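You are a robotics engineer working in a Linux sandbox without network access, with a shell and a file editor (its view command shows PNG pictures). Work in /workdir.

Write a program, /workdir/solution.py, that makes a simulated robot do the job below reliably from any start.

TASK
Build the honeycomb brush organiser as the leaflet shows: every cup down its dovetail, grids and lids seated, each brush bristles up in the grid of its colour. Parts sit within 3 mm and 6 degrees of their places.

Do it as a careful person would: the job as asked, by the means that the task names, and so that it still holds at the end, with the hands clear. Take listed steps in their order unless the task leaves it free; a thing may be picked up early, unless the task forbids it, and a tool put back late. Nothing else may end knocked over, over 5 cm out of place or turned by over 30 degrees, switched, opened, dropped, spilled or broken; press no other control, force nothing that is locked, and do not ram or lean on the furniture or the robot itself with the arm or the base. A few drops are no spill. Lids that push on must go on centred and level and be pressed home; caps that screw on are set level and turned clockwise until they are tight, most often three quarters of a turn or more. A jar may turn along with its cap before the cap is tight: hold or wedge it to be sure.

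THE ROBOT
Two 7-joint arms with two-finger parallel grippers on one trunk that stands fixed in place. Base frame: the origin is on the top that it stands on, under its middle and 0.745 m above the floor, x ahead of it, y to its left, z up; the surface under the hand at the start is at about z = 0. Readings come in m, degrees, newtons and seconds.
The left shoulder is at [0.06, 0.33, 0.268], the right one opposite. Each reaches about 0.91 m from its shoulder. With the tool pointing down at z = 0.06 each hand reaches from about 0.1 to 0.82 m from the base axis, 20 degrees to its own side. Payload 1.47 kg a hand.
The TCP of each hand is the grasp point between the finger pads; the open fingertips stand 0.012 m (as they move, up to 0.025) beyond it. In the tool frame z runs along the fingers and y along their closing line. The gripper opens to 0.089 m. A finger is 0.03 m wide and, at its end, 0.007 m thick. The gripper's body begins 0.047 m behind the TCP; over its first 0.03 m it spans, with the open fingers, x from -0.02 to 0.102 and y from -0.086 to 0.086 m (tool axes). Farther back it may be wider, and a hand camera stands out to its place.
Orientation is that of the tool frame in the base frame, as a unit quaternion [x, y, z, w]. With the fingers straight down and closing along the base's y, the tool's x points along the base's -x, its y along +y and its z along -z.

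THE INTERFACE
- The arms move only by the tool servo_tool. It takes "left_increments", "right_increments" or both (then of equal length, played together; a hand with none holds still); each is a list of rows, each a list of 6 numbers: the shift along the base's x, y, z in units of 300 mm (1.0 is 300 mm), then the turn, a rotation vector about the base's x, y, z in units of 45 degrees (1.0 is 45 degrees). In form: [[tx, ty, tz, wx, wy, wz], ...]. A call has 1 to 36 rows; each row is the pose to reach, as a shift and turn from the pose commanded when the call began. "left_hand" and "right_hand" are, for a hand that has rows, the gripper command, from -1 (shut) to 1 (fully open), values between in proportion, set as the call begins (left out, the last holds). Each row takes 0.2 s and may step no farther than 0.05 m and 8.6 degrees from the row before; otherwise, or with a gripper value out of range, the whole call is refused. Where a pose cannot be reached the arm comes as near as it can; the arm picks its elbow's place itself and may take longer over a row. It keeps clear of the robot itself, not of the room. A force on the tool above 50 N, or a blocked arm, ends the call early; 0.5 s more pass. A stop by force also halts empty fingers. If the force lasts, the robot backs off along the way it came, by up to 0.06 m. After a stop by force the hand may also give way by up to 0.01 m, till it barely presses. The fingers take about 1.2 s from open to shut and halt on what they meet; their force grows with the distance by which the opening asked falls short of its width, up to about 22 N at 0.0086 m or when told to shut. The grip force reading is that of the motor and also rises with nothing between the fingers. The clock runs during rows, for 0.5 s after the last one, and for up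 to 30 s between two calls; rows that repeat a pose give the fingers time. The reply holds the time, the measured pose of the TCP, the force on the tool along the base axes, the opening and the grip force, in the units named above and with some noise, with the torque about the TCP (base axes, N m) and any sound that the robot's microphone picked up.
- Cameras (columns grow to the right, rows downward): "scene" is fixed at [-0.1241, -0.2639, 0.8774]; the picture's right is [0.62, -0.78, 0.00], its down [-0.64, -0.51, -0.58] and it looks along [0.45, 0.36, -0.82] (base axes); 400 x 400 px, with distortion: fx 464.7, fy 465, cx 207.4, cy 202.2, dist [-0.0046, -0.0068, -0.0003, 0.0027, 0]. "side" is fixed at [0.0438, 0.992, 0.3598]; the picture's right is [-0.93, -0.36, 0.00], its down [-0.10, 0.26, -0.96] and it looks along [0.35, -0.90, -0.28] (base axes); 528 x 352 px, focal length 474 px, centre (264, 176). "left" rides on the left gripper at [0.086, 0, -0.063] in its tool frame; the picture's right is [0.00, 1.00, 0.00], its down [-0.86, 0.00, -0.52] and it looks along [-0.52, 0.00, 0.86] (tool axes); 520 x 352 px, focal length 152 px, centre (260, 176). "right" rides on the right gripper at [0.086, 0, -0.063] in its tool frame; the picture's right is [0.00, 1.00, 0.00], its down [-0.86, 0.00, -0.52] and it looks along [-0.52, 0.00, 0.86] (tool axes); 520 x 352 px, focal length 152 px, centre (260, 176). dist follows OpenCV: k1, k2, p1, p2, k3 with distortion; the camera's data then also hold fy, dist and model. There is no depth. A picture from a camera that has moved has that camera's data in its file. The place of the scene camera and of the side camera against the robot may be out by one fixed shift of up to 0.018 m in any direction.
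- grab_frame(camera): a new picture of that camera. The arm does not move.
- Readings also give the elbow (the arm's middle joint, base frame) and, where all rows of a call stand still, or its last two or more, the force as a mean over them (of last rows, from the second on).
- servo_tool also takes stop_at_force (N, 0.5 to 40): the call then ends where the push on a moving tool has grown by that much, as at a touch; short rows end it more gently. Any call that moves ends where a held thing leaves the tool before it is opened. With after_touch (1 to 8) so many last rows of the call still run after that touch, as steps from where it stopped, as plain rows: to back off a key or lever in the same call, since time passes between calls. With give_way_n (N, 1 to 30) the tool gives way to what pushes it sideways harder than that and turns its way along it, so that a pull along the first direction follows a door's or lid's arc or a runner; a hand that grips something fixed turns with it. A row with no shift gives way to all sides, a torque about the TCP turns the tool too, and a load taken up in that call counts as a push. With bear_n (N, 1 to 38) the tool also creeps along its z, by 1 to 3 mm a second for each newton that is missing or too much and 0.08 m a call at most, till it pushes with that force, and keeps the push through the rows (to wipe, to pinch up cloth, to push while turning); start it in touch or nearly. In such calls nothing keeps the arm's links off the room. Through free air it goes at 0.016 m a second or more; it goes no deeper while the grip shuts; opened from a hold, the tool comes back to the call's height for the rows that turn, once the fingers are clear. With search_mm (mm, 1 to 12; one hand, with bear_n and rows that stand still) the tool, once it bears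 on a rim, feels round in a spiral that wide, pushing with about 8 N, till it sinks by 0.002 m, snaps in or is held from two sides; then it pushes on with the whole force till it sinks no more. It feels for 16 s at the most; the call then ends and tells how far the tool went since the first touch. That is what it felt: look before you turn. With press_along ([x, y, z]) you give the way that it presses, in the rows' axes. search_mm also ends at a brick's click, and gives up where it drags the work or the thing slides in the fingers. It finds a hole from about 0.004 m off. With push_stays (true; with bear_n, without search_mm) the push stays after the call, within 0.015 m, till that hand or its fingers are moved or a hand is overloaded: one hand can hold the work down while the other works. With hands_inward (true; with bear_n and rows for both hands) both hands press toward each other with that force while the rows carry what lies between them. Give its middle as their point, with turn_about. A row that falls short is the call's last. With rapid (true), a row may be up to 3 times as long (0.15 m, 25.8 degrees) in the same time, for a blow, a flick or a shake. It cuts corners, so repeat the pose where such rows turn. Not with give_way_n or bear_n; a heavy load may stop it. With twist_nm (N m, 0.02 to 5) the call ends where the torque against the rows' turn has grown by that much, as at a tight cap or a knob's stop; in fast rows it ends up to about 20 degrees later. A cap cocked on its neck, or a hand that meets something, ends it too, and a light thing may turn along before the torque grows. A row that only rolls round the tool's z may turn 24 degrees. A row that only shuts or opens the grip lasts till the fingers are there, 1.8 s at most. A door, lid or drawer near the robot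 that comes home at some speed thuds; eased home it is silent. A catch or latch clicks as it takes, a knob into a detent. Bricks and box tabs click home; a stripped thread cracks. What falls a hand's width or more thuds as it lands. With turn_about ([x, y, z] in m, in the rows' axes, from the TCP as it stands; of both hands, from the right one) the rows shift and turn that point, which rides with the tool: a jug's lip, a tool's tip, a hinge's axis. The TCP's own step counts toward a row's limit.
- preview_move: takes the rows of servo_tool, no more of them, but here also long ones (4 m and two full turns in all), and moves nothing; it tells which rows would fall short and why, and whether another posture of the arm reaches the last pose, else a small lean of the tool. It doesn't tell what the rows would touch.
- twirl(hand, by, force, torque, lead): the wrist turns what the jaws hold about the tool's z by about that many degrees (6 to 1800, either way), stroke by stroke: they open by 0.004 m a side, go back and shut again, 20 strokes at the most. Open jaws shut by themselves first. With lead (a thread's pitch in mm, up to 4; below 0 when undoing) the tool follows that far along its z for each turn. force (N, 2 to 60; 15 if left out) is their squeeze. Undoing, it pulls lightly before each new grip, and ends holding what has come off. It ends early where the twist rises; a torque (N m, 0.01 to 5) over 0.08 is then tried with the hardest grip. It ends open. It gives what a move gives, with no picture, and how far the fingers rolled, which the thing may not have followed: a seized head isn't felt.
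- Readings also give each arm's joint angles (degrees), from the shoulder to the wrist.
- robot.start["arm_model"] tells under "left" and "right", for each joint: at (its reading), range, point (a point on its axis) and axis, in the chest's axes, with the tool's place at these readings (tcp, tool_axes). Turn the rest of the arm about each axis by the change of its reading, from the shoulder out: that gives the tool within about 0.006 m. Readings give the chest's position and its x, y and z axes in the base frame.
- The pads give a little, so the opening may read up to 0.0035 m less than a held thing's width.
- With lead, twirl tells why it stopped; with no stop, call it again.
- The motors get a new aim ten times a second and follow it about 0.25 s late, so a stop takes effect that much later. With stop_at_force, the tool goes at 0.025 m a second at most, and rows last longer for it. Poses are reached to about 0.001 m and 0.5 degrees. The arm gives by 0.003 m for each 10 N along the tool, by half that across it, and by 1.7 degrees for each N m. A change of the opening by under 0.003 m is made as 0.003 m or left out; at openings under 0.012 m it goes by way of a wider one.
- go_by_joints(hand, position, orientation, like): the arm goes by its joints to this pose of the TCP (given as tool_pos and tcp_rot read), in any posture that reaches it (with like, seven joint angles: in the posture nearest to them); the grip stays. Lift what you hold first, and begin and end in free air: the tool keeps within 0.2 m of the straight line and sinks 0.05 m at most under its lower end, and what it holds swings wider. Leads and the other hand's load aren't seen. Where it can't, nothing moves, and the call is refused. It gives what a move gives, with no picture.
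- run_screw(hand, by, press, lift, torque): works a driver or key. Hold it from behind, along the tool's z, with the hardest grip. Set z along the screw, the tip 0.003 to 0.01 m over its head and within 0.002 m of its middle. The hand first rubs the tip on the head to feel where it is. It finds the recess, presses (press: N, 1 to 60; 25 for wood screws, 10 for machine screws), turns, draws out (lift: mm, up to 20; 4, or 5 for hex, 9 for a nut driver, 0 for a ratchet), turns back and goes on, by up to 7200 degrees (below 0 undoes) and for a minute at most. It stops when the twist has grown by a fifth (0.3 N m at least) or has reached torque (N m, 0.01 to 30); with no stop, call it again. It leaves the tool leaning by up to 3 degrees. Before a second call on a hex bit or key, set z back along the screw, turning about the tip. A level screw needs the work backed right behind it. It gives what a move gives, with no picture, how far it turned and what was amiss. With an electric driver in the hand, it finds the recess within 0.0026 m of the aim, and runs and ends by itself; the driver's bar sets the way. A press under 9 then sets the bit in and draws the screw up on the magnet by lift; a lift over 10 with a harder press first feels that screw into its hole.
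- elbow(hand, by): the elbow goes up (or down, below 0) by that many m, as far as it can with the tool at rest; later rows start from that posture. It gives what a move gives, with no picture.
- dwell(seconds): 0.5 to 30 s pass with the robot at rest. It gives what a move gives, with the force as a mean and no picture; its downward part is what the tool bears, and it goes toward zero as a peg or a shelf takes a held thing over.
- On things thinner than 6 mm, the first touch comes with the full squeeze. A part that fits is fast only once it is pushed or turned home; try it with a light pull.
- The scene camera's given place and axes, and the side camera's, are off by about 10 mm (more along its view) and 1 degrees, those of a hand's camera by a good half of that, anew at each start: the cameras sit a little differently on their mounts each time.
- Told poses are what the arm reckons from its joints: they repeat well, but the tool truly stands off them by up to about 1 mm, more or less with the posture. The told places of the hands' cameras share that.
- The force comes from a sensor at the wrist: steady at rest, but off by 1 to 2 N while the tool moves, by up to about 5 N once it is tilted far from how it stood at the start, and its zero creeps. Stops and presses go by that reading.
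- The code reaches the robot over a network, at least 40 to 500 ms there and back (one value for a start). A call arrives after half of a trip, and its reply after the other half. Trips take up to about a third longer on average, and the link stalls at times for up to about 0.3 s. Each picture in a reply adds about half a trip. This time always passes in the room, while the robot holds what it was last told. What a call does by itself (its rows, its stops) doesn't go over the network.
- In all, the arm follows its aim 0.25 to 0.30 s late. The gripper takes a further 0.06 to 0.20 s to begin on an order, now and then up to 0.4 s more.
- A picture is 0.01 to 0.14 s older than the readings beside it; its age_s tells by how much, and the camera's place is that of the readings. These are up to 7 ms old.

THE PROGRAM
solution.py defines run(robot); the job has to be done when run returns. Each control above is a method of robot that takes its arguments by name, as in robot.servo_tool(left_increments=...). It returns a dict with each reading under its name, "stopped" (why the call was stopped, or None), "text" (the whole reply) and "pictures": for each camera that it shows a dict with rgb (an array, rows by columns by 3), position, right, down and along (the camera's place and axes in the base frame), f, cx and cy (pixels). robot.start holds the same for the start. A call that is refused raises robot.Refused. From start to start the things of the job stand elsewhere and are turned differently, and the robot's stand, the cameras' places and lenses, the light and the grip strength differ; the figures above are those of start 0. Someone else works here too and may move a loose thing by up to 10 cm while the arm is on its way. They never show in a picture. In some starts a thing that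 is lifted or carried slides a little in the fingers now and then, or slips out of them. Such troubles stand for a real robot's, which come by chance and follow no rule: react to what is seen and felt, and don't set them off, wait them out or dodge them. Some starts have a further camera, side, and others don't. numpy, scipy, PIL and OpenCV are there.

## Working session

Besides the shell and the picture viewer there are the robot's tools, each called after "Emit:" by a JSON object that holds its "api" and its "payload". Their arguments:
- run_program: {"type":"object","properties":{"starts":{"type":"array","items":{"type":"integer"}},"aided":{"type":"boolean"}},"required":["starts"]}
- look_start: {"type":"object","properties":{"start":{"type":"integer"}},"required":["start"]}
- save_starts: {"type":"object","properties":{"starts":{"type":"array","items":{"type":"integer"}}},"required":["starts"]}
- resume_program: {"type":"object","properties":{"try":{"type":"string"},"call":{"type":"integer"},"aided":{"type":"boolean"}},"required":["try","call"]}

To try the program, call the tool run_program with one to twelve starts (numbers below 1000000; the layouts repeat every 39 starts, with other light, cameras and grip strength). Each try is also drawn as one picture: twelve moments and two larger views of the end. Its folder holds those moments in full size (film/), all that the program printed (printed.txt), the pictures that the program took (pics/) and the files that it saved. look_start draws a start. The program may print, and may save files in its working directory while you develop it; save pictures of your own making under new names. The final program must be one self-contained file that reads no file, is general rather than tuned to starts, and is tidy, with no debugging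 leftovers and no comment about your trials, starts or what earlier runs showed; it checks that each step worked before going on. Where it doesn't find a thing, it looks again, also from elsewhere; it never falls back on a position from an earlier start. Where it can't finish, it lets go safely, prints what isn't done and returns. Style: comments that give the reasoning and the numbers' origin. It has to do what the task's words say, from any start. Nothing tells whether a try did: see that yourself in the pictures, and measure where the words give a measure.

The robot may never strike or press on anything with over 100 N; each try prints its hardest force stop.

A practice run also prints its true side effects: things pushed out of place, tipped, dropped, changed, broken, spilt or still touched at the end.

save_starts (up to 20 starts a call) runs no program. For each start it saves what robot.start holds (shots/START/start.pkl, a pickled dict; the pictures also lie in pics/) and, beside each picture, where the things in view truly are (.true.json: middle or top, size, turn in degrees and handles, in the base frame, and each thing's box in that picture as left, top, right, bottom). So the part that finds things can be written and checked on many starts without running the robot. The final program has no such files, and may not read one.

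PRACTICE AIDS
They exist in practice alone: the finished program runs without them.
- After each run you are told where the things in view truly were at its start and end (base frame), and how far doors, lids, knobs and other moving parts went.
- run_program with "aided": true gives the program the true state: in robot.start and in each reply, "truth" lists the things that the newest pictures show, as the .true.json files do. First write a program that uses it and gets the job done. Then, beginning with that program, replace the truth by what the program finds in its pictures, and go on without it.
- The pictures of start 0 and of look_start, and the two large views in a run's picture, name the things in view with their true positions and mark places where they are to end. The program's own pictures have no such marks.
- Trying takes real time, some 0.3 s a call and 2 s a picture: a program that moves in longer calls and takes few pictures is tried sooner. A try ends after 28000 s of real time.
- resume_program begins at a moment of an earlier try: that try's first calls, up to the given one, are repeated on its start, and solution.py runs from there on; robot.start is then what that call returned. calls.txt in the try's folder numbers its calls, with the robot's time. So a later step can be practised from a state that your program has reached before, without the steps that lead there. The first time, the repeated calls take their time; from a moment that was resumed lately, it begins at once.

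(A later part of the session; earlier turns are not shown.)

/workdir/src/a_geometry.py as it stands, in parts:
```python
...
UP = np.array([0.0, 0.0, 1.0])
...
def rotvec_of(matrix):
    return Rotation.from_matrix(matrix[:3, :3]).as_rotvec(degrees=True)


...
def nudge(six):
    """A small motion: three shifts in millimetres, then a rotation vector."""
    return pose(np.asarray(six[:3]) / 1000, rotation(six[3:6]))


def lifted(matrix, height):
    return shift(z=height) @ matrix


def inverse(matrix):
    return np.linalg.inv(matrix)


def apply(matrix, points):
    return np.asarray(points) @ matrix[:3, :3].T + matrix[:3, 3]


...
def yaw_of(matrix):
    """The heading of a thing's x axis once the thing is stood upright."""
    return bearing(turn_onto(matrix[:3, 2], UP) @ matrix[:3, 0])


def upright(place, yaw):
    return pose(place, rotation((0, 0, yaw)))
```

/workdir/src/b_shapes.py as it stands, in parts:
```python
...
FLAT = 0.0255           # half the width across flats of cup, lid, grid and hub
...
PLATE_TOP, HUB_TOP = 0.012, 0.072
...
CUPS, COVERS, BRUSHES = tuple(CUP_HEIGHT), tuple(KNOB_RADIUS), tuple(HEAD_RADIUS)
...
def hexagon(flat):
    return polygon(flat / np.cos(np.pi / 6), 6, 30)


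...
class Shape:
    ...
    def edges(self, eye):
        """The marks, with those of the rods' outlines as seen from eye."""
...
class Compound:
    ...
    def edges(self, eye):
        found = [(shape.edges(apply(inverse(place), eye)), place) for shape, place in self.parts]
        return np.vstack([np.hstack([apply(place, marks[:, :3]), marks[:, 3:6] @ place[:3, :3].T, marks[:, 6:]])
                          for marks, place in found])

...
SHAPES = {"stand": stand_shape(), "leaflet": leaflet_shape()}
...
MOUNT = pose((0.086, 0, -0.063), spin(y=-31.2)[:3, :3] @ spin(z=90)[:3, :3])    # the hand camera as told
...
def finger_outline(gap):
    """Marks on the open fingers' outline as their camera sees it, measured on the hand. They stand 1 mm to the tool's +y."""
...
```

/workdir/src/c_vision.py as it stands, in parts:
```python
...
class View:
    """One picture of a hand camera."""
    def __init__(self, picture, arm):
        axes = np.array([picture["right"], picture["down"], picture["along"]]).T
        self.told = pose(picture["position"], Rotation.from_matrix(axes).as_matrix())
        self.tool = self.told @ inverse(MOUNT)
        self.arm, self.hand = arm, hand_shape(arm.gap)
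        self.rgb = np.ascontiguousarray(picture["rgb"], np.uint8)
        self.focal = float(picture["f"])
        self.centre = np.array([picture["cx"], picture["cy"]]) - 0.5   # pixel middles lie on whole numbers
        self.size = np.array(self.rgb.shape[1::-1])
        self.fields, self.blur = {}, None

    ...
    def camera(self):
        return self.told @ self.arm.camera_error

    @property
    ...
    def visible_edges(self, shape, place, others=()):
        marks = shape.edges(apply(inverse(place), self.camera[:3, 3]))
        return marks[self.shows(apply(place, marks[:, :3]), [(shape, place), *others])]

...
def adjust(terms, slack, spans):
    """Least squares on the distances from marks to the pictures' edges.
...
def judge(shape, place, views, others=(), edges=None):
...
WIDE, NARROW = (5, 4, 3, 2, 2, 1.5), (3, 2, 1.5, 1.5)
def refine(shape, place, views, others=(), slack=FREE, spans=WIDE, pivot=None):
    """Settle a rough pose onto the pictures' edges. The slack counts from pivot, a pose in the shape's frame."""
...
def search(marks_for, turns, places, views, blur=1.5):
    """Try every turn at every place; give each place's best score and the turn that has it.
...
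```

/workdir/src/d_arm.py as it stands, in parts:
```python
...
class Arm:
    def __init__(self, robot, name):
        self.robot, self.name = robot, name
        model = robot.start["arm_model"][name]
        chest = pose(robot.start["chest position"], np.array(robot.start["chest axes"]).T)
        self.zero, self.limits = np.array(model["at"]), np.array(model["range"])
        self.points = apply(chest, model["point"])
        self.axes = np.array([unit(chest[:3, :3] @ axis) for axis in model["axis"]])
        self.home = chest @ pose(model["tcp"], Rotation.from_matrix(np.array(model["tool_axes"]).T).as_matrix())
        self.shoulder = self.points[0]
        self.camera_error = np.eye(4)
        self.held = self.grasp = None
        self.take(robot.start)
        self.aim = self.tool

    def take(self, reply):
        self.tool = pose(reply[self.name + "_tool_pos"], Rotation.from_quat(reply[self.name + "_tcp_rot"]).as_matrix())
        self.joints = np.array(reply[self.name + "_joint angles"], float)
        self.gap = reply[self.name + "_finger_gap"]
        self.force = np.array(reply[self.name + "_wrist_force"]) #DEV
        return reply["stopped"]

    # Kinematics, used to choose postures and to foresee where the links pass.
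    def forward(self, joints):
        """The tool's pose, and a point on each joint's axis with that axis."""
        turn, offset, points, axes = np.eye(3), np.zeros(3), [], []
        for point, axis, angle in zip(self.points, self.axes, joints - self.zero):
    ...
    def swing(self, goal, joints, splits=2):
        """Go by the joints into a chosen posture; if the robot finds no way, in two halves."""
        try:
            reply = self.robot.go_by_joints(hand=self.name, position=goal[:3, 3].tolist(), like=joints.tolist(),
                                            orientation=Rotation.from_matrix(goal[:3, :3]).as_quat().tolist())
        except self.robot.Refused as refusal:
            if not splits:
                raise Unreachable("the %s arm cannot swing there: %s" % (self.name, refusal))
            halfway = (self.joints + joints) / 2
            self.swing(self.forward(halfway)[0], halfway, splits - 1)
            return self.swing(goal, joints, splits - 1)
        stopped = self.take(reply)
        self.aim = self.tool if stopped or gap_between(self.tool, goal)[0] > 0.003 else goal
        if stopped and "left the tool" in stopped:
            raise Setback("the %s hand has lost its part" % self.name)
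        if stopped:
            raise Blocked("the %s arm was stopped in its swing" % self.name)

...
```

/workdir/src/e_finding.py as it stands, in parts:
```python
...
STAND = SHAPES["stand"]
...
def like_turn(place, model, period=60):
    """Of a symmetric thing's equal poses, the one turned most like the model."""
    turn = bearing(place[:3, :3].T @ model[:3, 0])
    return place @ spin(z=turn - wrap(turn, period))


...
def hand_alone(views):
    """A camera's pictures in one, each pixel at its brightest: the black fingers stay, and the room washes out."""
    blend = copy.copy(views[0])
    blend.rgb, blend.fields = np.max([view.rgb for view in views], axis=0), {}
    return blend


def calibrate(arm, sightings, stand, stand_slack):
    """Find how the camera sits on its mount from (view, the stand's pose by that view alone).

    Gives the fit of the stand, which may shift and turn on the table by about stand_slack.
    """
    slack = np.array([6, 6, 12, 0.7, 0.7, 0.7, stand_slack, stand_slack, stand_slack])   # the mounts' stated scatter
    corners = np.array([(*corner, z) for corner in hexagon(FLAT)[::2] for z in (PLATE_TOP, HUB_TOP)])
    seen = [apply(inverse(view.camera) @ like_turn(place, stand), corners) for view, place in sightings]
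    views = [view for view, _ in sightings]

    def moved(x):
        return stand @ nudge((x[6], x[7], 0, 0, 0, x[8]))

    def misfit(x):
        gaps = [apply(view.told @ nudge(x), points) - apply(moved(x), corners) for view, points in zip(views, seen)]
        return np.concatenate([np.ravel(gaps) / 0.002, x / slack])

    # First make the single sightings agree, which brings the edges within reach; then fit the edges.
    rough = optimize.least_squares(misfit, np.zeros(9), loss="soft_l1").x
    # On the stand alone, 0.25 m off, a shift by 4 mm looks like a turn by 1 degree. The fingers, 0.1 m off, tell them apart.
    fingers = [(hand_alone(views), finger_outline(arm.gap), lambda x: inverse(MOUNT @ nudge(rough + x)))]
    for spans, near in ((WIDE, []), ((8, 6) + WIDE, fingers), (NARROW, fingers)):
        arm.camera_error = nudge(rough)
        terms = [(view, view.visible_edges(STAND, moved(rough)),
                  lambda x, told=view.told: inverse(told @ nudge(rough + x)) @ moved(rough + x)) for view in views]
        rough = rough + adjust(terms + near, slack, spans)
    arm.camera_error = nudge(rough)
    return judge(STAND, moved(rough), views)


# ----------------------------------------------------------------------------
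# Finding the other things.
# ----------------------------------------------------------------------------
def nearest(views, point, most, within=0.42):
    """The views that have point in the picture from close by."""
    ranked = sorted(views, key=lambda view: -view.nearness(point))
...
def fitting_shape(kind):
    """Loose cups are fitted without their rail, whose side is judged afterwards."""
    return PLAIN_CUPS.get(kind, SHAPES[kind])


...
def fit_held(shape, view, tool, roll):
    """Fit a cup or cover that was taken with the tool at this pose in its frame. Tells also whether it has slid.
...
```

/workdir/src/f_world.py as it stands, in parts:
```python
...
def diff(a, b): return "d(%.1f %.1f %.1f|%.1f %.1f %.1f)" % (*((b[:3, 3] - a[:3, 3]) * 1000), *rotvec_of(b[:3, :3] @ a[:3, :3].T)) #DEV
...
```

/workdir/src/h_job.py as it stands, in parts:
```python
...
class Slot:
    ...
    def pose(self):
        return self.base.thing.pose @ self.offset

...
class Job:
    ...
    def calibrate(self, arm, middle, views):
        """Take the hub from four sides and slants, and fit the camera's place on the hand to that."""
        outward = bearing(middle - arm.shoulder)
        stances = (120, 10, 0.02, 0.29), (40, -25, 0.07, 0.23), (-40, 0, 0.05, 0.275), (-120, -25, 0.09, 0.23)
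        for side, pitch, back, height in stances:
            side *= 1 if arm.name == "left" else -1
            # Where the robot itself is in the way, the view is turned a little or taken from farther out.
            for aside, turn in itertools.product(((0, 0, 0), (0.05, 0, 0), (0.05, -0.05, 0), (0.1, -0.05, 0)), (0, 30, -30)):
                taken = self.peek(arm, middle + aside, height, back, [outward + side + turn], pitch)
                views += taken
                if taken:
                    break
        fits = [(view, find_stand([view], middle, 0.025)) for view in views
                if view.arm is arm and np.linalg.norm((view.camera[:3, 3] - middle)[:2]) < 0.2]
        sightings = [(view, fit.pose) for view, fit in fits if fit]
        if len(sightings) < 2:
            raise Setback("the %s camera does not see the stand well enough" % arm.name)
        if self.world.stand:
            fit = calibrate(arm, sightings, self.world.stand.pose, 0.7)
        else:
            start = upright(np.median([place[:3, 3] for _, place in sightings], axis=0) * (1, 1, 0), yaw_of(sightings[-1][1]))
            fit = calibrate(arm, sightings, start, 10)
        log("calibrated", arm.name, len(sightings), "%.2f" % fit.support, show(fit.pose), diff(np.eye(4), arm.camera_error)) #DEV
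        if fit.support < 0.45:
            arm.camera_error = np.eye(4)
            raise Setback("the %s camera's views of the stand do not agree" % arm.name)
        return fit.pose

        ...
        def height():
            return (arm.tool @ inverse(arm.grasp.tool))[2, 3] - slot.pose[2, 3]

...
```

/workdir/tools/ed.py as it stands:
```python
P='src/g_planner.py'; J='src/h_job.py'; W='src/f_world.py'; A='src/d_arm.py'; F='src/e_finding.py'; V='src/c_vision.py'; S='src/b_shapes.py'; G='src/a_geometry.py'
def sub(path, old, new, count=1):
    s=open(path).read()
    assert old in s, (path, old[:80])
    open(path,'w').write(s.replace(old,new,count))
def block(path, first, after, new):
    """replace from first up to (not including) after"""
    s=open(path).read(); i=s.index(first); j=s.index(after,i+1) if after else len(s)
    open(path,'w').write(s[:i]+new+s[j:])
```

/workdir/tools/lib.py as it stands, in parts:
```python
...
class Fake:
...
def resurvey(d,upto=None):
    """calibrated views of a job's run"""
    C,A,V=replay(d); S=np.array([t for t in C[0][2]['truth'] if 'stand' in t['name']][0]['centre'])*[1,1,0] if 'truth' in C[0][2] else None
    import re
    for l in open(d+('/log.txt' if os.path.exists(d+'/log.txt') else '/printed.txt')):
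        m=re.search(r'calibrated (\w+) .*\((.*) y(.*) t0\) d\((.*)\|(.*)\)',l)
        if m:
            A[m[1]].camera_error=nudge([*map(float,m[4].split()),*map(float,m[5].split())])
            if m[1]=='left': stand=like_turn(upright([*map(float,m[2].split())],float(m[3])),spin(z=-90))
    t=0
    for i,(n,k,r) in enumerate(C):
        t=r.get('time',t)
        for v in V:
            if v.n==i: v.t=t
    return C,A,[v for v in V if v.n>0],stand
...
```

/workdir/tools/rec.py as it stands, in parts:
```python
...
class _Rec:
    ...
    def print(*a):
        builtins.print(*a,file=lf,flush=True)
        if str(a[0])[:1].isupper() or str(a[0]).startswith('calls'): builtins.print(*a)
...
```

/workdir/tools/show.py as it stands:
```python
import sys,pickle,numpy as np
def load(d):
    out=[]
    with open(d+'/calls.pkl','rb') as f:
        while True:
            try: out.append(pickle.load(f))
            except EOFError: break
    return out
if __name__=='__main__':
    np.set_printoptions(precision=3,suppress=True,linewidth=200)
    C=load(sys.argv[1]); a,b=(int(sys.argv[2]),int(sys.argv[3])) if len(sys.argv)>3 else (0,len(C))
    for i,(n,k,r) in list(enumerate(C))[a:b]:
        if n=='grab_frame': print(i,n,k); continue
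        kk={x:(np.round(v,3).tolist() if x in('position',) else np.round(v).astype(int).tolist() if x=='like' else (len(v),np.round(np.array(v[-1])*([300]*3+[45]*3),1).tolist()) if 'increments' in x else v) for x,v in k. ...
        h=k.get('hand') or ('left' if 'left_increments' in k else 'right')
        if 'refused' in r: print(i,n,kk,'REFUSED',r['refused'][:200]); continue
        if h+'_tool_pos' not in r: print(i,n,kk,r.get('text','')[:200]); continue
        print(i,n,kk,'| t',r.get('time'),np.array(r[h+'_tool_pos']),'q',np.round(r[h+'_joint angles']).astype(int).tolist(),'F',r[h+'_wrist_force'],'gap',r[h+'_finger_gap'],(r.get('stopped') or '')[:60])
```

```bash
cd /workdir && ./py - <<'EOF'
from ed import *
sub(A, '''        self.camera_error = np.eye(4)
        self.held = self.grasp = None
        self.take(robot.start)
        self.aim = self.tool

    def take(self, reply):
        self.tool = pose(''', '''        self.held = self.grasp = None
        self.take(robot.start)
        self.correct(np.eye(4), 0.0)

    def correct(self, camera_error, height_error):
        """Allow for how the camera sits on its mount, and for the hand's being higher than the arm tells."""
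        self.camera_error, self.height_error = camera_error, height_error
        self.aim = self.tool

    @property
    def tool(self):
        return lifted(self.told, self.height_error)

    def take(self, reply):
        self.told = pose(''')
sub(A, '''        try:
            reply = self.robot.go_by_joints(hand=self.name, position=goal[:3, 3].tolist(), like=joints.tolist(),
''', '''        position = goal[:3, 3] - UP * self.height_error
        try:
            reply = self.robot.go_by_joints(hand=self.name, position=position.tolist(), like=joints.tolist(),
''')
sub(V, '''        self.tool = self.told @ inverse(MOUNT)
''', '')
sub(V, '''        return self.told @ self.arm.camera_error
''', '''        return lifted(self.told @ self.arm.camera_error, self.arm.height_error)

    @property
    def tool(self):
        return lifted(self.told @ inverse(MOUNT), self.arm.height_error)
''')
s=open(F).read()
i=s.index('def calibrate(arm, sightings'); j=s.index('# ----', i)
s=s[:i]+'''def calibrate(arm, sightings, stand, stand_slack):
    """Find how the camera sits on its mount from (view, the stand's pose by that view alone).

    Gives the fit of the stand, which may shift and turn on the table by about stand_slack.
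    """
    # The unknowns: the camera's shift and turn, with the mounts' stated scatter; the stand's; the error in the arm's height.
    slack = np.array([6, 6, 12, 0.7, 0.7, 0.7, stand_slack, stand_slack, stand_slack, 1.5])
    corners = np.array([(*corner, z) for corner in hexagon(FLAT)[::2] for z in (PLATE_TOP, HUB_TOP)])
    seen = [apply(inverse(view.camera) @ like_turn(place, stand), corners) for view, place in sightings]
    views = [view for view, _ in sightings]

    def moved(x):
        return stand @ nudge((x[6], x[7], 0, 0, 0, x[8]))

    def lens(view, x):
        return lifted(view.told @ nudge(x), x[9] / 1000)

    def misfit(x):
        gaps = [apply(lens(view, x), points) - apply(moved(x), corners) for view, points in zip(views, seen)]
        return np.concatenate([np.ravel(gaps) / 0.002, x / slack])

    # First make the single sightings agree, which brings the edges within reach; then fit the edges.
    rough = optimize.least_squares(misfit, np.zeros(len(slack)), loss="soft_l1").x
    # On the stand, 0.25 m off, a shift by 4 mm looks like a turn by 1 degree. The fingers, 0.1 m off, tell the two apart.
    fingers = [(hand_alone(views), finger_outline(arm.gap), lambda x: inverse(MOUNT @ nudge(rough + x)))]
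    for spans, near in ((WIDE, []), ((8, 6) + WIDE, fingers), (NARROW, fingers)):
        arm.correct(nudge(rough), rough[9] / 1000)
        terms = [(view, view.visible_edges(STAND, moved(rough)),
                  lambda x, view=view: inverse(lens(view, rough + x)) @ moved(rough + x)) for view in views]
        rough = rough + adjust(terms + near, slack, spans)
    arm.correct(nudge(rough), rough[9] / 1000)
    return judge(STAND, moved(rough), views)


'''+s[j:]
open(F,'w').write(s)
sub(J, '''            arm.camera_error = np.eye(4)
''', '''            arm.correct(np.eye(4), 0.0)
''')
sub(J, '''diff(np.eye(4), arm.camera_error)) #DEV''', '''diff(np.eye(4), arm.camera_error), "height %.1f" % (arm.height_error * 1000)) #DEV''')
sub('tools/lib.py', '''            if m[1]=='left': stand=like_turn''', '''            h=re.search(r'height (\\S+)',l); A[m[1]].height_error=float(h[1])/1000 if h else 0.
            if m[1]=='left': stand=like_turn''')
EOF
cat > /tmp/cal7.py <<'EOF'
from lib import *
import lib
w=float(sys.argv[1])
def fo(g):
    m=finger_outline(g); m[:,6]*=w; return m
lib.finger_outline=fo
rows=[]; out={}
for f in sorted(glob.glob('/tmp/calcache/*.pkl')):
    rec=pickle.load(open(f,'rb')); rb=Fake(rec['start']); stand=None
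    for n,r in rec['arms'].items():
        a=Arm(rb,n); a.gap=r['gap']; V=[View(p,a) for p in r['pics']]; sg=[(V[i],p) for i,p in r['sg']]
        a.camera_error=r['err']; old=judge(STAND,r['stand'],[v for v,_ in sg]).support; a.camera_error=np.eye(4)
        st=upright(np.median([p[:3,3] for _,p in sg],0)*[1,1,0],yaw_of(sg[-1][1])) if stand is None else stand
        fit=calibrate(a,sg,st,10 if stand is None else .7)
        if stand is None: stand=fit.pose
        v=hand_alone(V); m=finger_outline(a.gap)
        e=adjust([(v,m,lambda x:inverse(MOUNT@a.camera_error@nudge((*x,0,0,0))))],np.array([20,20,20.]),(8,6,4,3,2,2,1.5))
        ch=inverse(r['err'])@a.camera_error; out[rec['d'],n]=(r['err'],a.camera_error,a.height_error)
        rows.append([fit.support-old,*e,*(ch[:3,3]*1000),*rotvec_of(ch),*((fit.pose-r['stand'])[:2,3]*1000),*rotvec_of(a.camera_error),a.height_error*1000])
        if np.abs(e).max()>.7 or abs(a.height_error)>.0015 or fit.support<old-.03:
            print(rec['d'][5:].ljust(16),n[0],len(sg),'%.2f>%.2f'%(old,fit.support),'finger resid',e.round(1),'change',(ch[:3,3]*1000).round(1),rotvec_of(ch).round(2),'h %.1f'%(a.height_error*1000))
R=np.array(rows); print('mean',R.mean(0).round(2)); print('std ',R.std(0).round(2)); print('height l',R[::2,-1].round(1),'\nheight r',R[1::2,-1].round(1))
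pickle.dump(out,open('/tmp/newcal.pkl','wb'))
EOF
for w in 1 4; do ./py /tmp/cal7.py $w; done
```

```text
027_start31      l 8 0.74>0.73 finger resid [0.2 0.2 1.2] change [-0.4 -0.2  0.7] [0.06 0.08 0.1 ] h 0.3
029_start48      r 5 0.81>0.73 finger resid [-0.  -0.1 -0.2] change [ 0.3 -4.   0.4] [-0.72 -0.13  0.18] h 2.2
029_start49      l 6 0.68>0.67 finger resid [-0.1 -0.1  1.4] change [-0.8 -0.4  1.1] [0.04 0.2  0.12] h 0.2
029_start65      r 6 0.67>0.68 finger resid [ 0.  -0.1  0.1] change [ 0.7 -4.4  1. ] [-0.85 -0.13 -0.28] h 2.0
033_start477127  l 6 0.76>0.73 finger resid [-0.  -0.3 -0.2] change [ 0.5 -4.3  1.6] [-0.77 -0.15 -0.01] h 3.1
033_start628570  r 4 0.73>0.75 finger resid [0.  0.  0.2] change [-0.1 -2.3 -0.1] [-0.45 -0.05  0.13] h 1.7
033_start76313   r 5 0.67>0.67 finger resid [ 0.  -0.   0.4] change [ 0.3 -4.1  1. ] [-0.74 -0.02 -0.12] h 1.7
mean [-0.    0.03 -0.01  0.06  0.26 -0.64  0.19 -0.11 -0.05 -0.06 -0.01  0.   -0.08 -0.07  0.01  0.34]
std  [0.01 0.08 0.09 0.34 0.53 1.26 0.39 0.26 0.11 0.13 0.04 0.03 0.38 0.34 0.33 0.66]
height l [-0.7 -0.9  0.4 -0.1  0.1  0.5  0.2  0.3 -0.1  0.3  0.1 -0.1 -0.2 -0.5  0.2  0.2  0.2  0.1  0.4 -0.   0.3 -0.2 -0.2  1.4  0.  -0.4  0.1 -0.5  0.3  0.1  0.4 -0.2  0.2  0.3  0.   3.1  0.3  0.1 -0.2
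 -0.2  0.1] 
height r [ 0.6  0.8  0.3 -1.  -0.   0.5  0.5 -0.5  0.2  0.8  0.3  0.1  0.2  2.2  0.7  0.4  0.6  0.3  1.   0.5  2.   0.4  0.8 -0.2  0.   0.6  0.4  1.1  0.8  0.5 -0.4  0.5  1.2  0.   0.7  1.1 -0.   1.7 -0.1
  1.7  1.3]
027_start35      r 5 0.82>0.79 finger resid [ 0.   0.  -0.2] change [ 0.7 -0.1 -0.3] [-0.07 -0.11 -0.22] h 0.0
029_start48      r 5 0.81>0.72 finger resid [-0. -0. -0.] change [ 0.3 -4.2  0.2] [-0.77 -0.12  0.16] h 2.3
029_start49      l 6 0.68>0.65 finger resid [0.  0.  0.2] change [-1.  -0.3  2.2] [0.21 0.24 0.16] h 0.3
029_start50      r 5 0.81>0.78 finger resid [ 0.   0.  -0.1] change [ 0.4 -1.3 -0.3] [-0.36 -0.03 -0.12] h 0.3
029_start53      r 5 0.77>0.73 finger resid [ 0.   0.  -0.1] change [ 2.9 -2.3 -0.7] [-0.61 -0.64 -0.62] h 0.6
029_start65      r 6 0.67>0.67 finger resid [ 0. -0.  0.] change [ 0.8 -4.5  1. ] [-0.84 -0.13 -0.25] h 2.2
031_start110     l 8 0.80>0.77 finger resid [-0.1 -0.  -0. ] change [-1.4  0.  -0.2] [0.   0.3  0.18] h 0.3
033_start477127  l 6 0.76>0.73 finger resid [ 0.  -0.1 -0.1] change [ 0.6 -4.7  1.5] [-0.86 -0.15  0.01] h 3.3
033_start628570  r 4 0.73>0.75 finger resid [0.  0.  0.2] change [-0.1 -2.3 -0.1] [-0.44 -0.03  0.14] h 1.7
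033_start76313   r 5 0.67>0.66 finger resid [-0.   0.   0.1] change [ 0.4 -4.1  1.2] [-0.71 -0.05 -0.07] h 1.8
mean [-0.01  0.01 -0.    0.02  0.3  -0.63  0.22 -0.11 -0.05 -0.06 -0.01  0.   -0.07 -0.08  0.02  0.35]
std  [0.01 0.02 0.02 0.09 0.59 1.29 0.56 0.28 0.13 0.13 0.05 0.04 0.4  0.34 0.33 0.67]
height l [-0.6 -0.8  0.4 -0.1  0.1  0.5  0.2  0.3 -0.1  0.3  0.  -0.  -0.2 -0.5  0.3  0.2  0.2  0.   0.4  0.   0.2  0.3 -0.2  1.3  0.  -0.3  0.2 -0.5  0.3  0.1  0.4 -0.2  0.1  0.3  0.   3.3  0.3  0.2 -0.2
 -0.1  0.1] 
height r [ 0.7  0.8  0.3 -1.  -0.1  0.5  0.6 -0.5  0.   0.9  0.4  0.2  0.1  2.3  0.7  0.3  0.6  0.4  0.9  0.5  2.2  0.5  0.7 -0.4  0.   0.6  0.4  1.1  0.7  0.5 -0.4  0.5  1.3  0.   0.7  1.2  0.1  1.7 -0.3
  1.8  1.3]
```

```bash
cd /workdir && ./py /tmp/cal7.py 1 >/dev/null && cat > /tmp/cal11.py <<'EOF'
from lib import *
import lib
lib.log=lambda *a:None
cal=pickle.load(open('/tmp/newcal.pkl','rb')); tot={0:[],1:[]}
for d in ['runs/033_start477127','runs/029_start65','runs/031_start126','runs/029_start56','runs/033_start17627','runs/033_start362148','runs/029_start49','runs/031_start110','runs/027_start24','runs/033_start516377']:
    C,A,V,stand=resurvey(d); res={}; prev=None; sights=[]
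    for v in V:
        s=C[v.n][2].get('snap')
        if not s: continue
        if s['held'] in CUPS+COVERS and prev is not None and not prev[1]['held'] and prev[0].arm is v.arm:
            a=v.arm; k=s['held']; old,new,h=cal[d,a.name]
            i=max(j for j in range(prev[0].n,v.n) if C[j][1].get(a.name+'_hand')==-1); r=C[i][2]
            T=pose(r[a.name+'_tool_pos'],Rotation.from_quat(r[a.name+'_tcp_rot']).as_matrix())
            for m,(E,hh) in enumerate(((old,0),(new,h))):
                a.correct(E,hh); v.fields={}; prev[0].fields={}
                # the part as the last sighting shows it, hence as it is taken
                P=refine(fitting_shape(k),T@inverse(s['taken']),[prev[0]],(),(3,3,2,3,3,4)).pose
                held=inverse(lifted(T,hh))@P; held[1,3]=inverse(s['taken'])[1,3]; held[:3,:3]=inverse(s['taken'])[:3,:3]
                f,slid=fit_held(SHAPES[k],v,inverse(held),5 if k in COVERS else .7)
                res.setdefault((a.name,m),[]).append([*((inverse(v.tool)@f.pose-held)[:3,3]*1000),f.support])
        prev=(v,s)
    for n in('left','right'):
        if (n,0) in res: print(d[5:].ljust(16),n[0],len(res[n,0]),'old',np.median(res[n,0],0).round(2),'new',np.median(res[n,1],0).round(2),flush=True)
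    del C,V
EOF
./py /tmp/cal11.py
```

```text
033_start477127  l 15 old [-3.81  0.65 -0.34  0.67] new [-3.48  0.76 -0.45  0.68]
029_start65      l 7 old [0.28 0.81 0.21 0.68] new [0.36 0.95 0.18 0.67]
029_start65      r 5 old [-3.63  0.13  1.91  0.73] new [-3.04  0.49  1.87  0.72]Traceback (most recent call last):
  File "/tmp/cal11.py", line 19, in <module>
    f,slid=fit_held(SHAPES[k],v,inverse(held),5 if k in COVERS else .7)
           ~~~~~~~~^^^^^^^^^^^^^^^^^^^^^^^^^^^^^^^^^^^^^^^^^^^^^^^^^^^^
  File "/workdir/src/e_finding.py", line 321, in fit_held
    knocked = best_of(knocked_poses(shape, view, expected, pads))
                      ~~~~~~~~~~~~~^^^^^^^^^^^^^^^^^^^^^^^^^^^^^
  File "/workdir/src/e_finding.py", line 301, in knocked_poses
    scores, best = search(marks_for, turns, places, [view], 1.0)
                   ~~~~~~^^^^^^^^^^^^^^^^^^^^^^^^^^^^^^^^^^^^^^^
  File "/workdir/src/c_vision.py", line 268, in search
    agreement, weight = sweep(view, marks, places, blur)
                        ~~~~~^^^^^^^^^^^^^^^^^^^^^^^^^^^
  File "/workdir/src/c_vision.py", line 249, in sweep
    found = cv2.remap(view.edge_field(blur), x * view.focal + centre[0], y * view.focal + centre[1], cv2.INTER_LINEAR)
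                      ~~~~~~~~~~~~~~~^^^^^^
  File "/workdir/src/c_vision.py", line 129, in edge_field
    return self.fields["edges"]
           ~~~~~~~~~~~^^^^^^^^^
KeyError: 'edges'
```

```bash
cd /workdir && cat > /tmp/cal12.py <<'EOF'
from lib import *
for d in ['runs/033_start477127','runs/029_start65','runs/029_start48','runs/033_start76313','runs/031_start126','runs/033_start362148']:
    C=load(d); R={'left':[],'right':[]}; last=None
    for n,k,r in C:
        for c,p in (r.get('pictures') or {}).items():
            if c in R and n=='grab_frame':
                cam=pose(p['position'],Rotation.from_matrix(np.array([p['right'],p['down'],p['along']]).T).as_matrix())
                src=r if c+'_tool_pos' in r else last
                T=pose(src[c+'_tool_pos'],Rotation.from_quat(src[c+'_tcp_rot']).as_matrix())
                D=inverse(T)@cam@inverse(MOUNT); R[c].append([*(D[:3,3]*1000),*rotvec_of(D),p['age_s']*10,src is r])
        if 'left_tool_pos' in r: last=r
    for c in R: print(d[5:].ljust(16),c[0],len(R[c]),'mean',np.mean(R[c],0).round(2),'std',np.std(R[c],0).round(2))
EOF
./py /tmp/cal12.py
```

```text
033_start477127  l 173 mean [ 2.58 -1.02  1.98  0.02  0.06  0.01  0.34  0.  ] std [0.19 0.2  0.2  0.07 0.07 0.06 0.1  0.  ]
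033_start477127  r 14 mean [ 0.87 -0.6   0.05  0.02  0.04  0.02  0.29  0.  ] std [0.32 0.31 0.26 0.08 0.07 0.07 0.1  0.  ]
029_start65      l 75 mean [-0.03 -0.96  0.35  0.02  0.03 -0.01  0.32  0.  ] std [0.24 0.29 0.26 0.12 0.11 0.08 0.1  0.  ]
029_start65      r 79 mean [ 0.74 -0.52  0.07  0.01  0.03  0.02  0.3   0.  ] std [0.26 0.23 0.33 0.1  0.12 0.07 0.09 0.  ]
029_start48      l 162 mean [-0.18 -1.1   0.51  0.01  0.04  0.06  0.39  0.  ] std [0.17 0.18 0.19 0.07 0.07 0.06 0.1  0.  ]
029_start48      r 14 mean [ 3.39 -0.61  1.63 -0.02  0.07  0.06  0.37  0.  ] std [0.25 0.19 0.4  0.07 0.08 0.06 0.11 0.  ]
033_start76313   l 127 mean [-0.02 -0.98  0.35 -0.    0.07  0.03  0.3   0.  ] std [0.19 0.16 0.23 0.07 0.06 0.06 0.1  0.  ]
033_start76313   r 10 mean [ 0.83 -0.47  0.08  0.    0.06  0.04  0.34  0.  ] std [0.2  0.11 0.12 0.03 0.07 0.05 0.11 0.  ]
031_start126     l 153 mean [-0.05 -1.    0.38  0.03  0.07  0.02  1.24  0.  ] std [0.26 0.25 0.27 0.1  0.1  0.08 0.1  0.  ]
031_start126     r 14 mean [ 0.79 -0.7   0.22  0.05  0.07  0.03  1.25  0.  ] std [0.21 0.42 0.36 0.08 0.08 0.06 0.1  0.  ]
033_start362148  l 120 mean [-0.02 -1.06  0.36  0.    0.06  0.04  0.34  0.  ] std [0.19 0.19 0.22 0.06 0.05 0.08 0.1  0.  ]
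033_start362148  r 10 mean [ 0.82 -0.59  0.19  0.    0.03  0.07  0.34  0.  ] std [0.26 0.07 0.21 0.07 0.05 0.05 0.1  0.  ]
```

```bash
cd /workdir && grep -n "MOUNT" src/*.py | cut -c1-150; cat > /tmp/cal12.py <<'EOF'
from lib import *
def D(p,src,c):
    cam=pose(p['position'],Rotation.from_matrix(np.array([p['right'],p['down'],p['along']]).T).as_matrix())
    T=pose(src[c+'_tool_pos'],Rotation.from_quat(src[c+'_tcp_rot']).as_matrix())
    d=inverse(T)@cam@inverse(MOUNT); return [*((inverse(T)@cam-MOUNT)[:3,3]*1000),*rotvec_of(d)]
rows={'left':[],'right':[]}; mounts={}
for f in sorted(glob.glob('/tmp/calcache/*.pkl')):
    d='runs/'+os.path.basename(f)[:-4]; R={'left':[],'right':[]}
    with open(d+'/calls.pkl','rb') as fh:
        n,k,st=pickle.load(fh); last=st
        while len(R['right'])<9:
            n,k,r=pickle.load(fh)
            if n=='grab_frame': c=k['camera']; R[c].append(D(r['pictures'][c],last,c))
            if 'left_tool_pos' in r: last=r
    for c in R:
        s=np.array(D(st['pictures'][c],st,c)); m=np.mean(R[c],0); rows[c].append([*m,*(s-m)])
        mounts[d,c]=s
        if np.abs(m[:3]-np.median(np.array(rows[c])[:,:3],0)).max()>.8: print(d,c,m.round(2),s.round(2))
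for c in rows: R=np.array(rows[c]); print(c,'median',np.median(R,0).round(2),'\n  std',R.std(0).round(2))
pickle.dump(mounts,open('/tmp/mounts.pkl','wb'))
print(st['left_tool_pos'],st['left_tcp_rot'],st['right_tool_pos'],st['right_tcp_rot'],last['left_tcp_rot'])
EOF
./py /tmp/cal12.py
```

```text
src/b_shapes.py:280:MOUNT = pose((0.086, 0, -0.063), spin(y=-31.2)[:3, :3] @ spin(z=90)[:3, :3])    # the hand camera as told
src/c_vision.py:49:        return lifted(self.told @ inverse(MOUNT), self.arm.height_error)
src/c_vision.py:136:            lens = MOUNT @ self.arm.camera_error
src/e_finding.py:72:    fingers = [(hand_alone(views), finger_outline(arm.gap), lambda x: inverse(MOUNT @ nudge(rough + x)))]
src/g_planner.py:339:            tool[:3, 3] = point * np.array([1, 1, 0]) + heading(side) * back + UP * height - tool[:3, :3] @ MOUNT[:3, 3]
runs/029_start48 right [ 3.22 -0.55  1.47 -0.03  0.06  0.06] [ 3.28 -0.47  1.62 -0.04  0.13  0.06]
runs/033_start100896 right [ 0.33 -0.58  0.97 -0.02  0.02 -0.  ] [ 0.18 -0.58  0.93  0.05  0.03 -0.05]
runs/033_start477127 left [ 2.46 -0.93  1.86  0.03  0.01 -0.  ] [ 2.5  -1.1   1.6  -0.04  0.    0.06]
left median [-0.06 -0.98  0.31 -0.01  0.05 -0.   -0.06  0.06 -0.02  0.    0.03  0.02] 
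  std [0.4  0.09 0.25 0.03 0.03 0.05 0.19 0.19 0.18 0.06 0.06 0.05]
right median [ 0.76 -0.52  0.04 -0.01  0.05  0.02 -0.05 -0.    0.06  0.02  0.02 -0.01] 
  std [0.41 0.07 0.28 0.04 0.04 0.05 0.19 0.18 0.18 0.09 0.07 0.04]
[0.4204, 0.1932, 0.3133] [-0.001, 1.0, 0.0, 0.0] [0.3743, -0.1154, 0.3352] [0.0, 1.0, 0.001, 0.0] [0.809, 0.588, -0.001, -0.001]
```

```bash
cd /workdir && ls && diff -r src src_bak_033 | head -250
```

```text
__pycache__
build.sh
pics
py
runs
shots
solution.py
src
src_bak_020
src_bak_021
src_bak_022
src_bak_023
src_bak_024
src_bak_027
src_bak_029
src_bak_030
src_bak_031
src_bak_033
start0
tools
v
diff -r src/b_shapes.py src_bak_033/b_shapes.py
307,317d306
< def finger_outline(gap):
<     """Marks on the open fingers' outline as their camera sees it, measured on the hand. They stand 1 mm to the tool's +y."""
<     shape, tip, inner, outer = Shape(), fingertip(gap) - 0.002, gap / 2, gap / 2 + 0.0074
<     for side in (-1, 1):
<         shape.line((0.015, side * outer, tip - 0.012), (0.015, side * outer, tip - 0.002), 3)       # the near outer edge
<         shape.line((0.015, side * (inner + 0.002), tip), (0.015, side * outer, tip), 3)             # the tip
<         shape.line((-0.011, side * inner, tip), (0.011, side * inner, tip), 5)                      # the pad's end
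<         shape.line((-0.0138, side * inner, tip - 0.038), (-0.0138, side * inner, tip - 0.006), 8)   # its far edge
<     return np.array(shape.marks) + (0, 0.001, 0, 0, 0, 0, 0)
< 
< 
diff -r src/c_vision.py src_bak_033/c_vision.py
35a36
>         self.tool = self.told @ inverse(MOUNT)
45,49c46
<         return lifted(self.told @ self.arm.camera_error, self.arm.height_error)
< 
<     @property
<     def tool(self):
<         return lifted(self.told @ inverse(MOUNT), self.arm.height_error)
---
>         return self.told @ self.arm.camera_error
diff -r src/d_arm.py src_bak_033/d_arm.py
37a38
>         self.camera_error = np.eye(4)
40,44d40
<         self.correct(np.eye(4), 0.0)
< 
<     def correct(self, camera_error, height_error):
<         """Allow for how the camera sits on its mount, and for the hand's being higher than the arm tells."""
<         self.camera_error, self.height_error = camera_error, height_error
47,50d42
<     @property
<     def tool(self):
<         return lifted(self.told, self.height_error)
< 
52c44
<         self.told = pose(reply[self.name + "_tool_pos"], Rotation.from_quat(reply[self.name + "_tcp_rot"]).as_matrix())
---
>         self.tool = pose(reply[self.name + "_tool_pos"], Rotation.from_quat(reply[self.name + "_tcp_rot"]).as_matrix())
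161d152
<         position = goal[:3, 3] - UP * self.height_error
163c154
<             reply = self.robot.go_by_joints(hand=self.name, position=position.tolist(), like=joints.tolist(),
---
>             reply = self.robot.go_by_joints(hand=self.name, position=goal[:3, 3].tolist(), like=joints.tolist(),
diff -r src/e_finding.py src_bak_033/e_finding.py
41,47d40
< def hand_alone(views):
<     """A camera's pictures in one, each pixel at its brightest: the black fingers stay, and the room washes out."""
<     blend = copy.copy(views[0])
<     blend.rgb, blend.fields = np.max([view.rgb for view in views], axis=0), {}
<     return blend
< 
< 
53,54c46
<     # The unknowns: the camera's shift and turn, with the mounts' stated scatter; the stand's; the error in the arm's height.
<     slack = np.array([6, 6, 12, 0.7, 0.7, 0.7, stand_slack, stand_slack, stand_slack, 1.5])
---
>     slack = np.array([6, 6, 12, 0.7, 0.7, 0.7, stand_slack, stand_slack, stand_slack])   # the mounts' stated scatter
62,64d53
<     def lens(view, x):
<         return lifted(view.told @ nudge(x), x[9] / 1000)
< 
66c55
<         gaps = [apply(lens(view, x), points) - apply(moved(x), corners) for view, points in zip(views, seen)]
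---
>         gaps = [apply(view.told @ nudge(x), points) - apply(moved(x), corners) for view, points in zip(views, seen)]
70,74c59,61
<     rough = optimize.least_squares(misfit, np.zeros(len(slack)), loss="soft_l1").x
<     # On the stand, 0.25 m off, a shift by 4 mm looks like a turn by 1 degree. The fingers, 0.1 m off, tell the two apart.
<     fingers = [(hand_alone(views), finger_outline(arm.gap), lambda x: inverse(MOUNT @ nudge(rough + x)))]
<     for spans, near in ((WIDE, []), ((8, 6) + WIDE, fingers), (NARROW, fingers)):
<         arm.correct(nudge(rough), rough[9] / 1000)
---
>     rough = optimize.least_squares(misfit, np.zeros(9), loss="soft_l1").x
>     for spans in (WIDE, NARROW):
>         arm.camera_error = nudge(rough)
76,78c63,65
<                   lambda x, view=view: inverse(lens(view, rough + x)) @ moved(rough + x)) for view in views]
<         rough = rough + adjust(terms + near, slack, spans)
<     arm.correct(nudge(rough), rough[9] / 1000)
---
>                   lambda x, told=view.told: inverse(told @ nudge(rough + x)) @ moved(rough + x)) for view in views]
>         rough = rough + adjust(terms, slack, spans)
>     arm.camera_error = nudge(rough)
diff -r src/h_job.py src_bak_033/h_job.py
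211c211
<         log("calibrated", arm.name, len(sightings), "%.2f" % fit.support, show(fit.pose), diff(np.eye(4), arm.camera_error), "height %.1f" % (arm.height_error * 1000)) #DEV
---
>         log("calibrated", arm.name, len(sightings), "%.2f" % fit.support, show(fit.pose), diff(np.eye(4), arm.camera_error)) #DEV
213c213
<             arm.correct(np.eye(4), 0.0)
---
>             arm.camera_error = np.eye(4)
```

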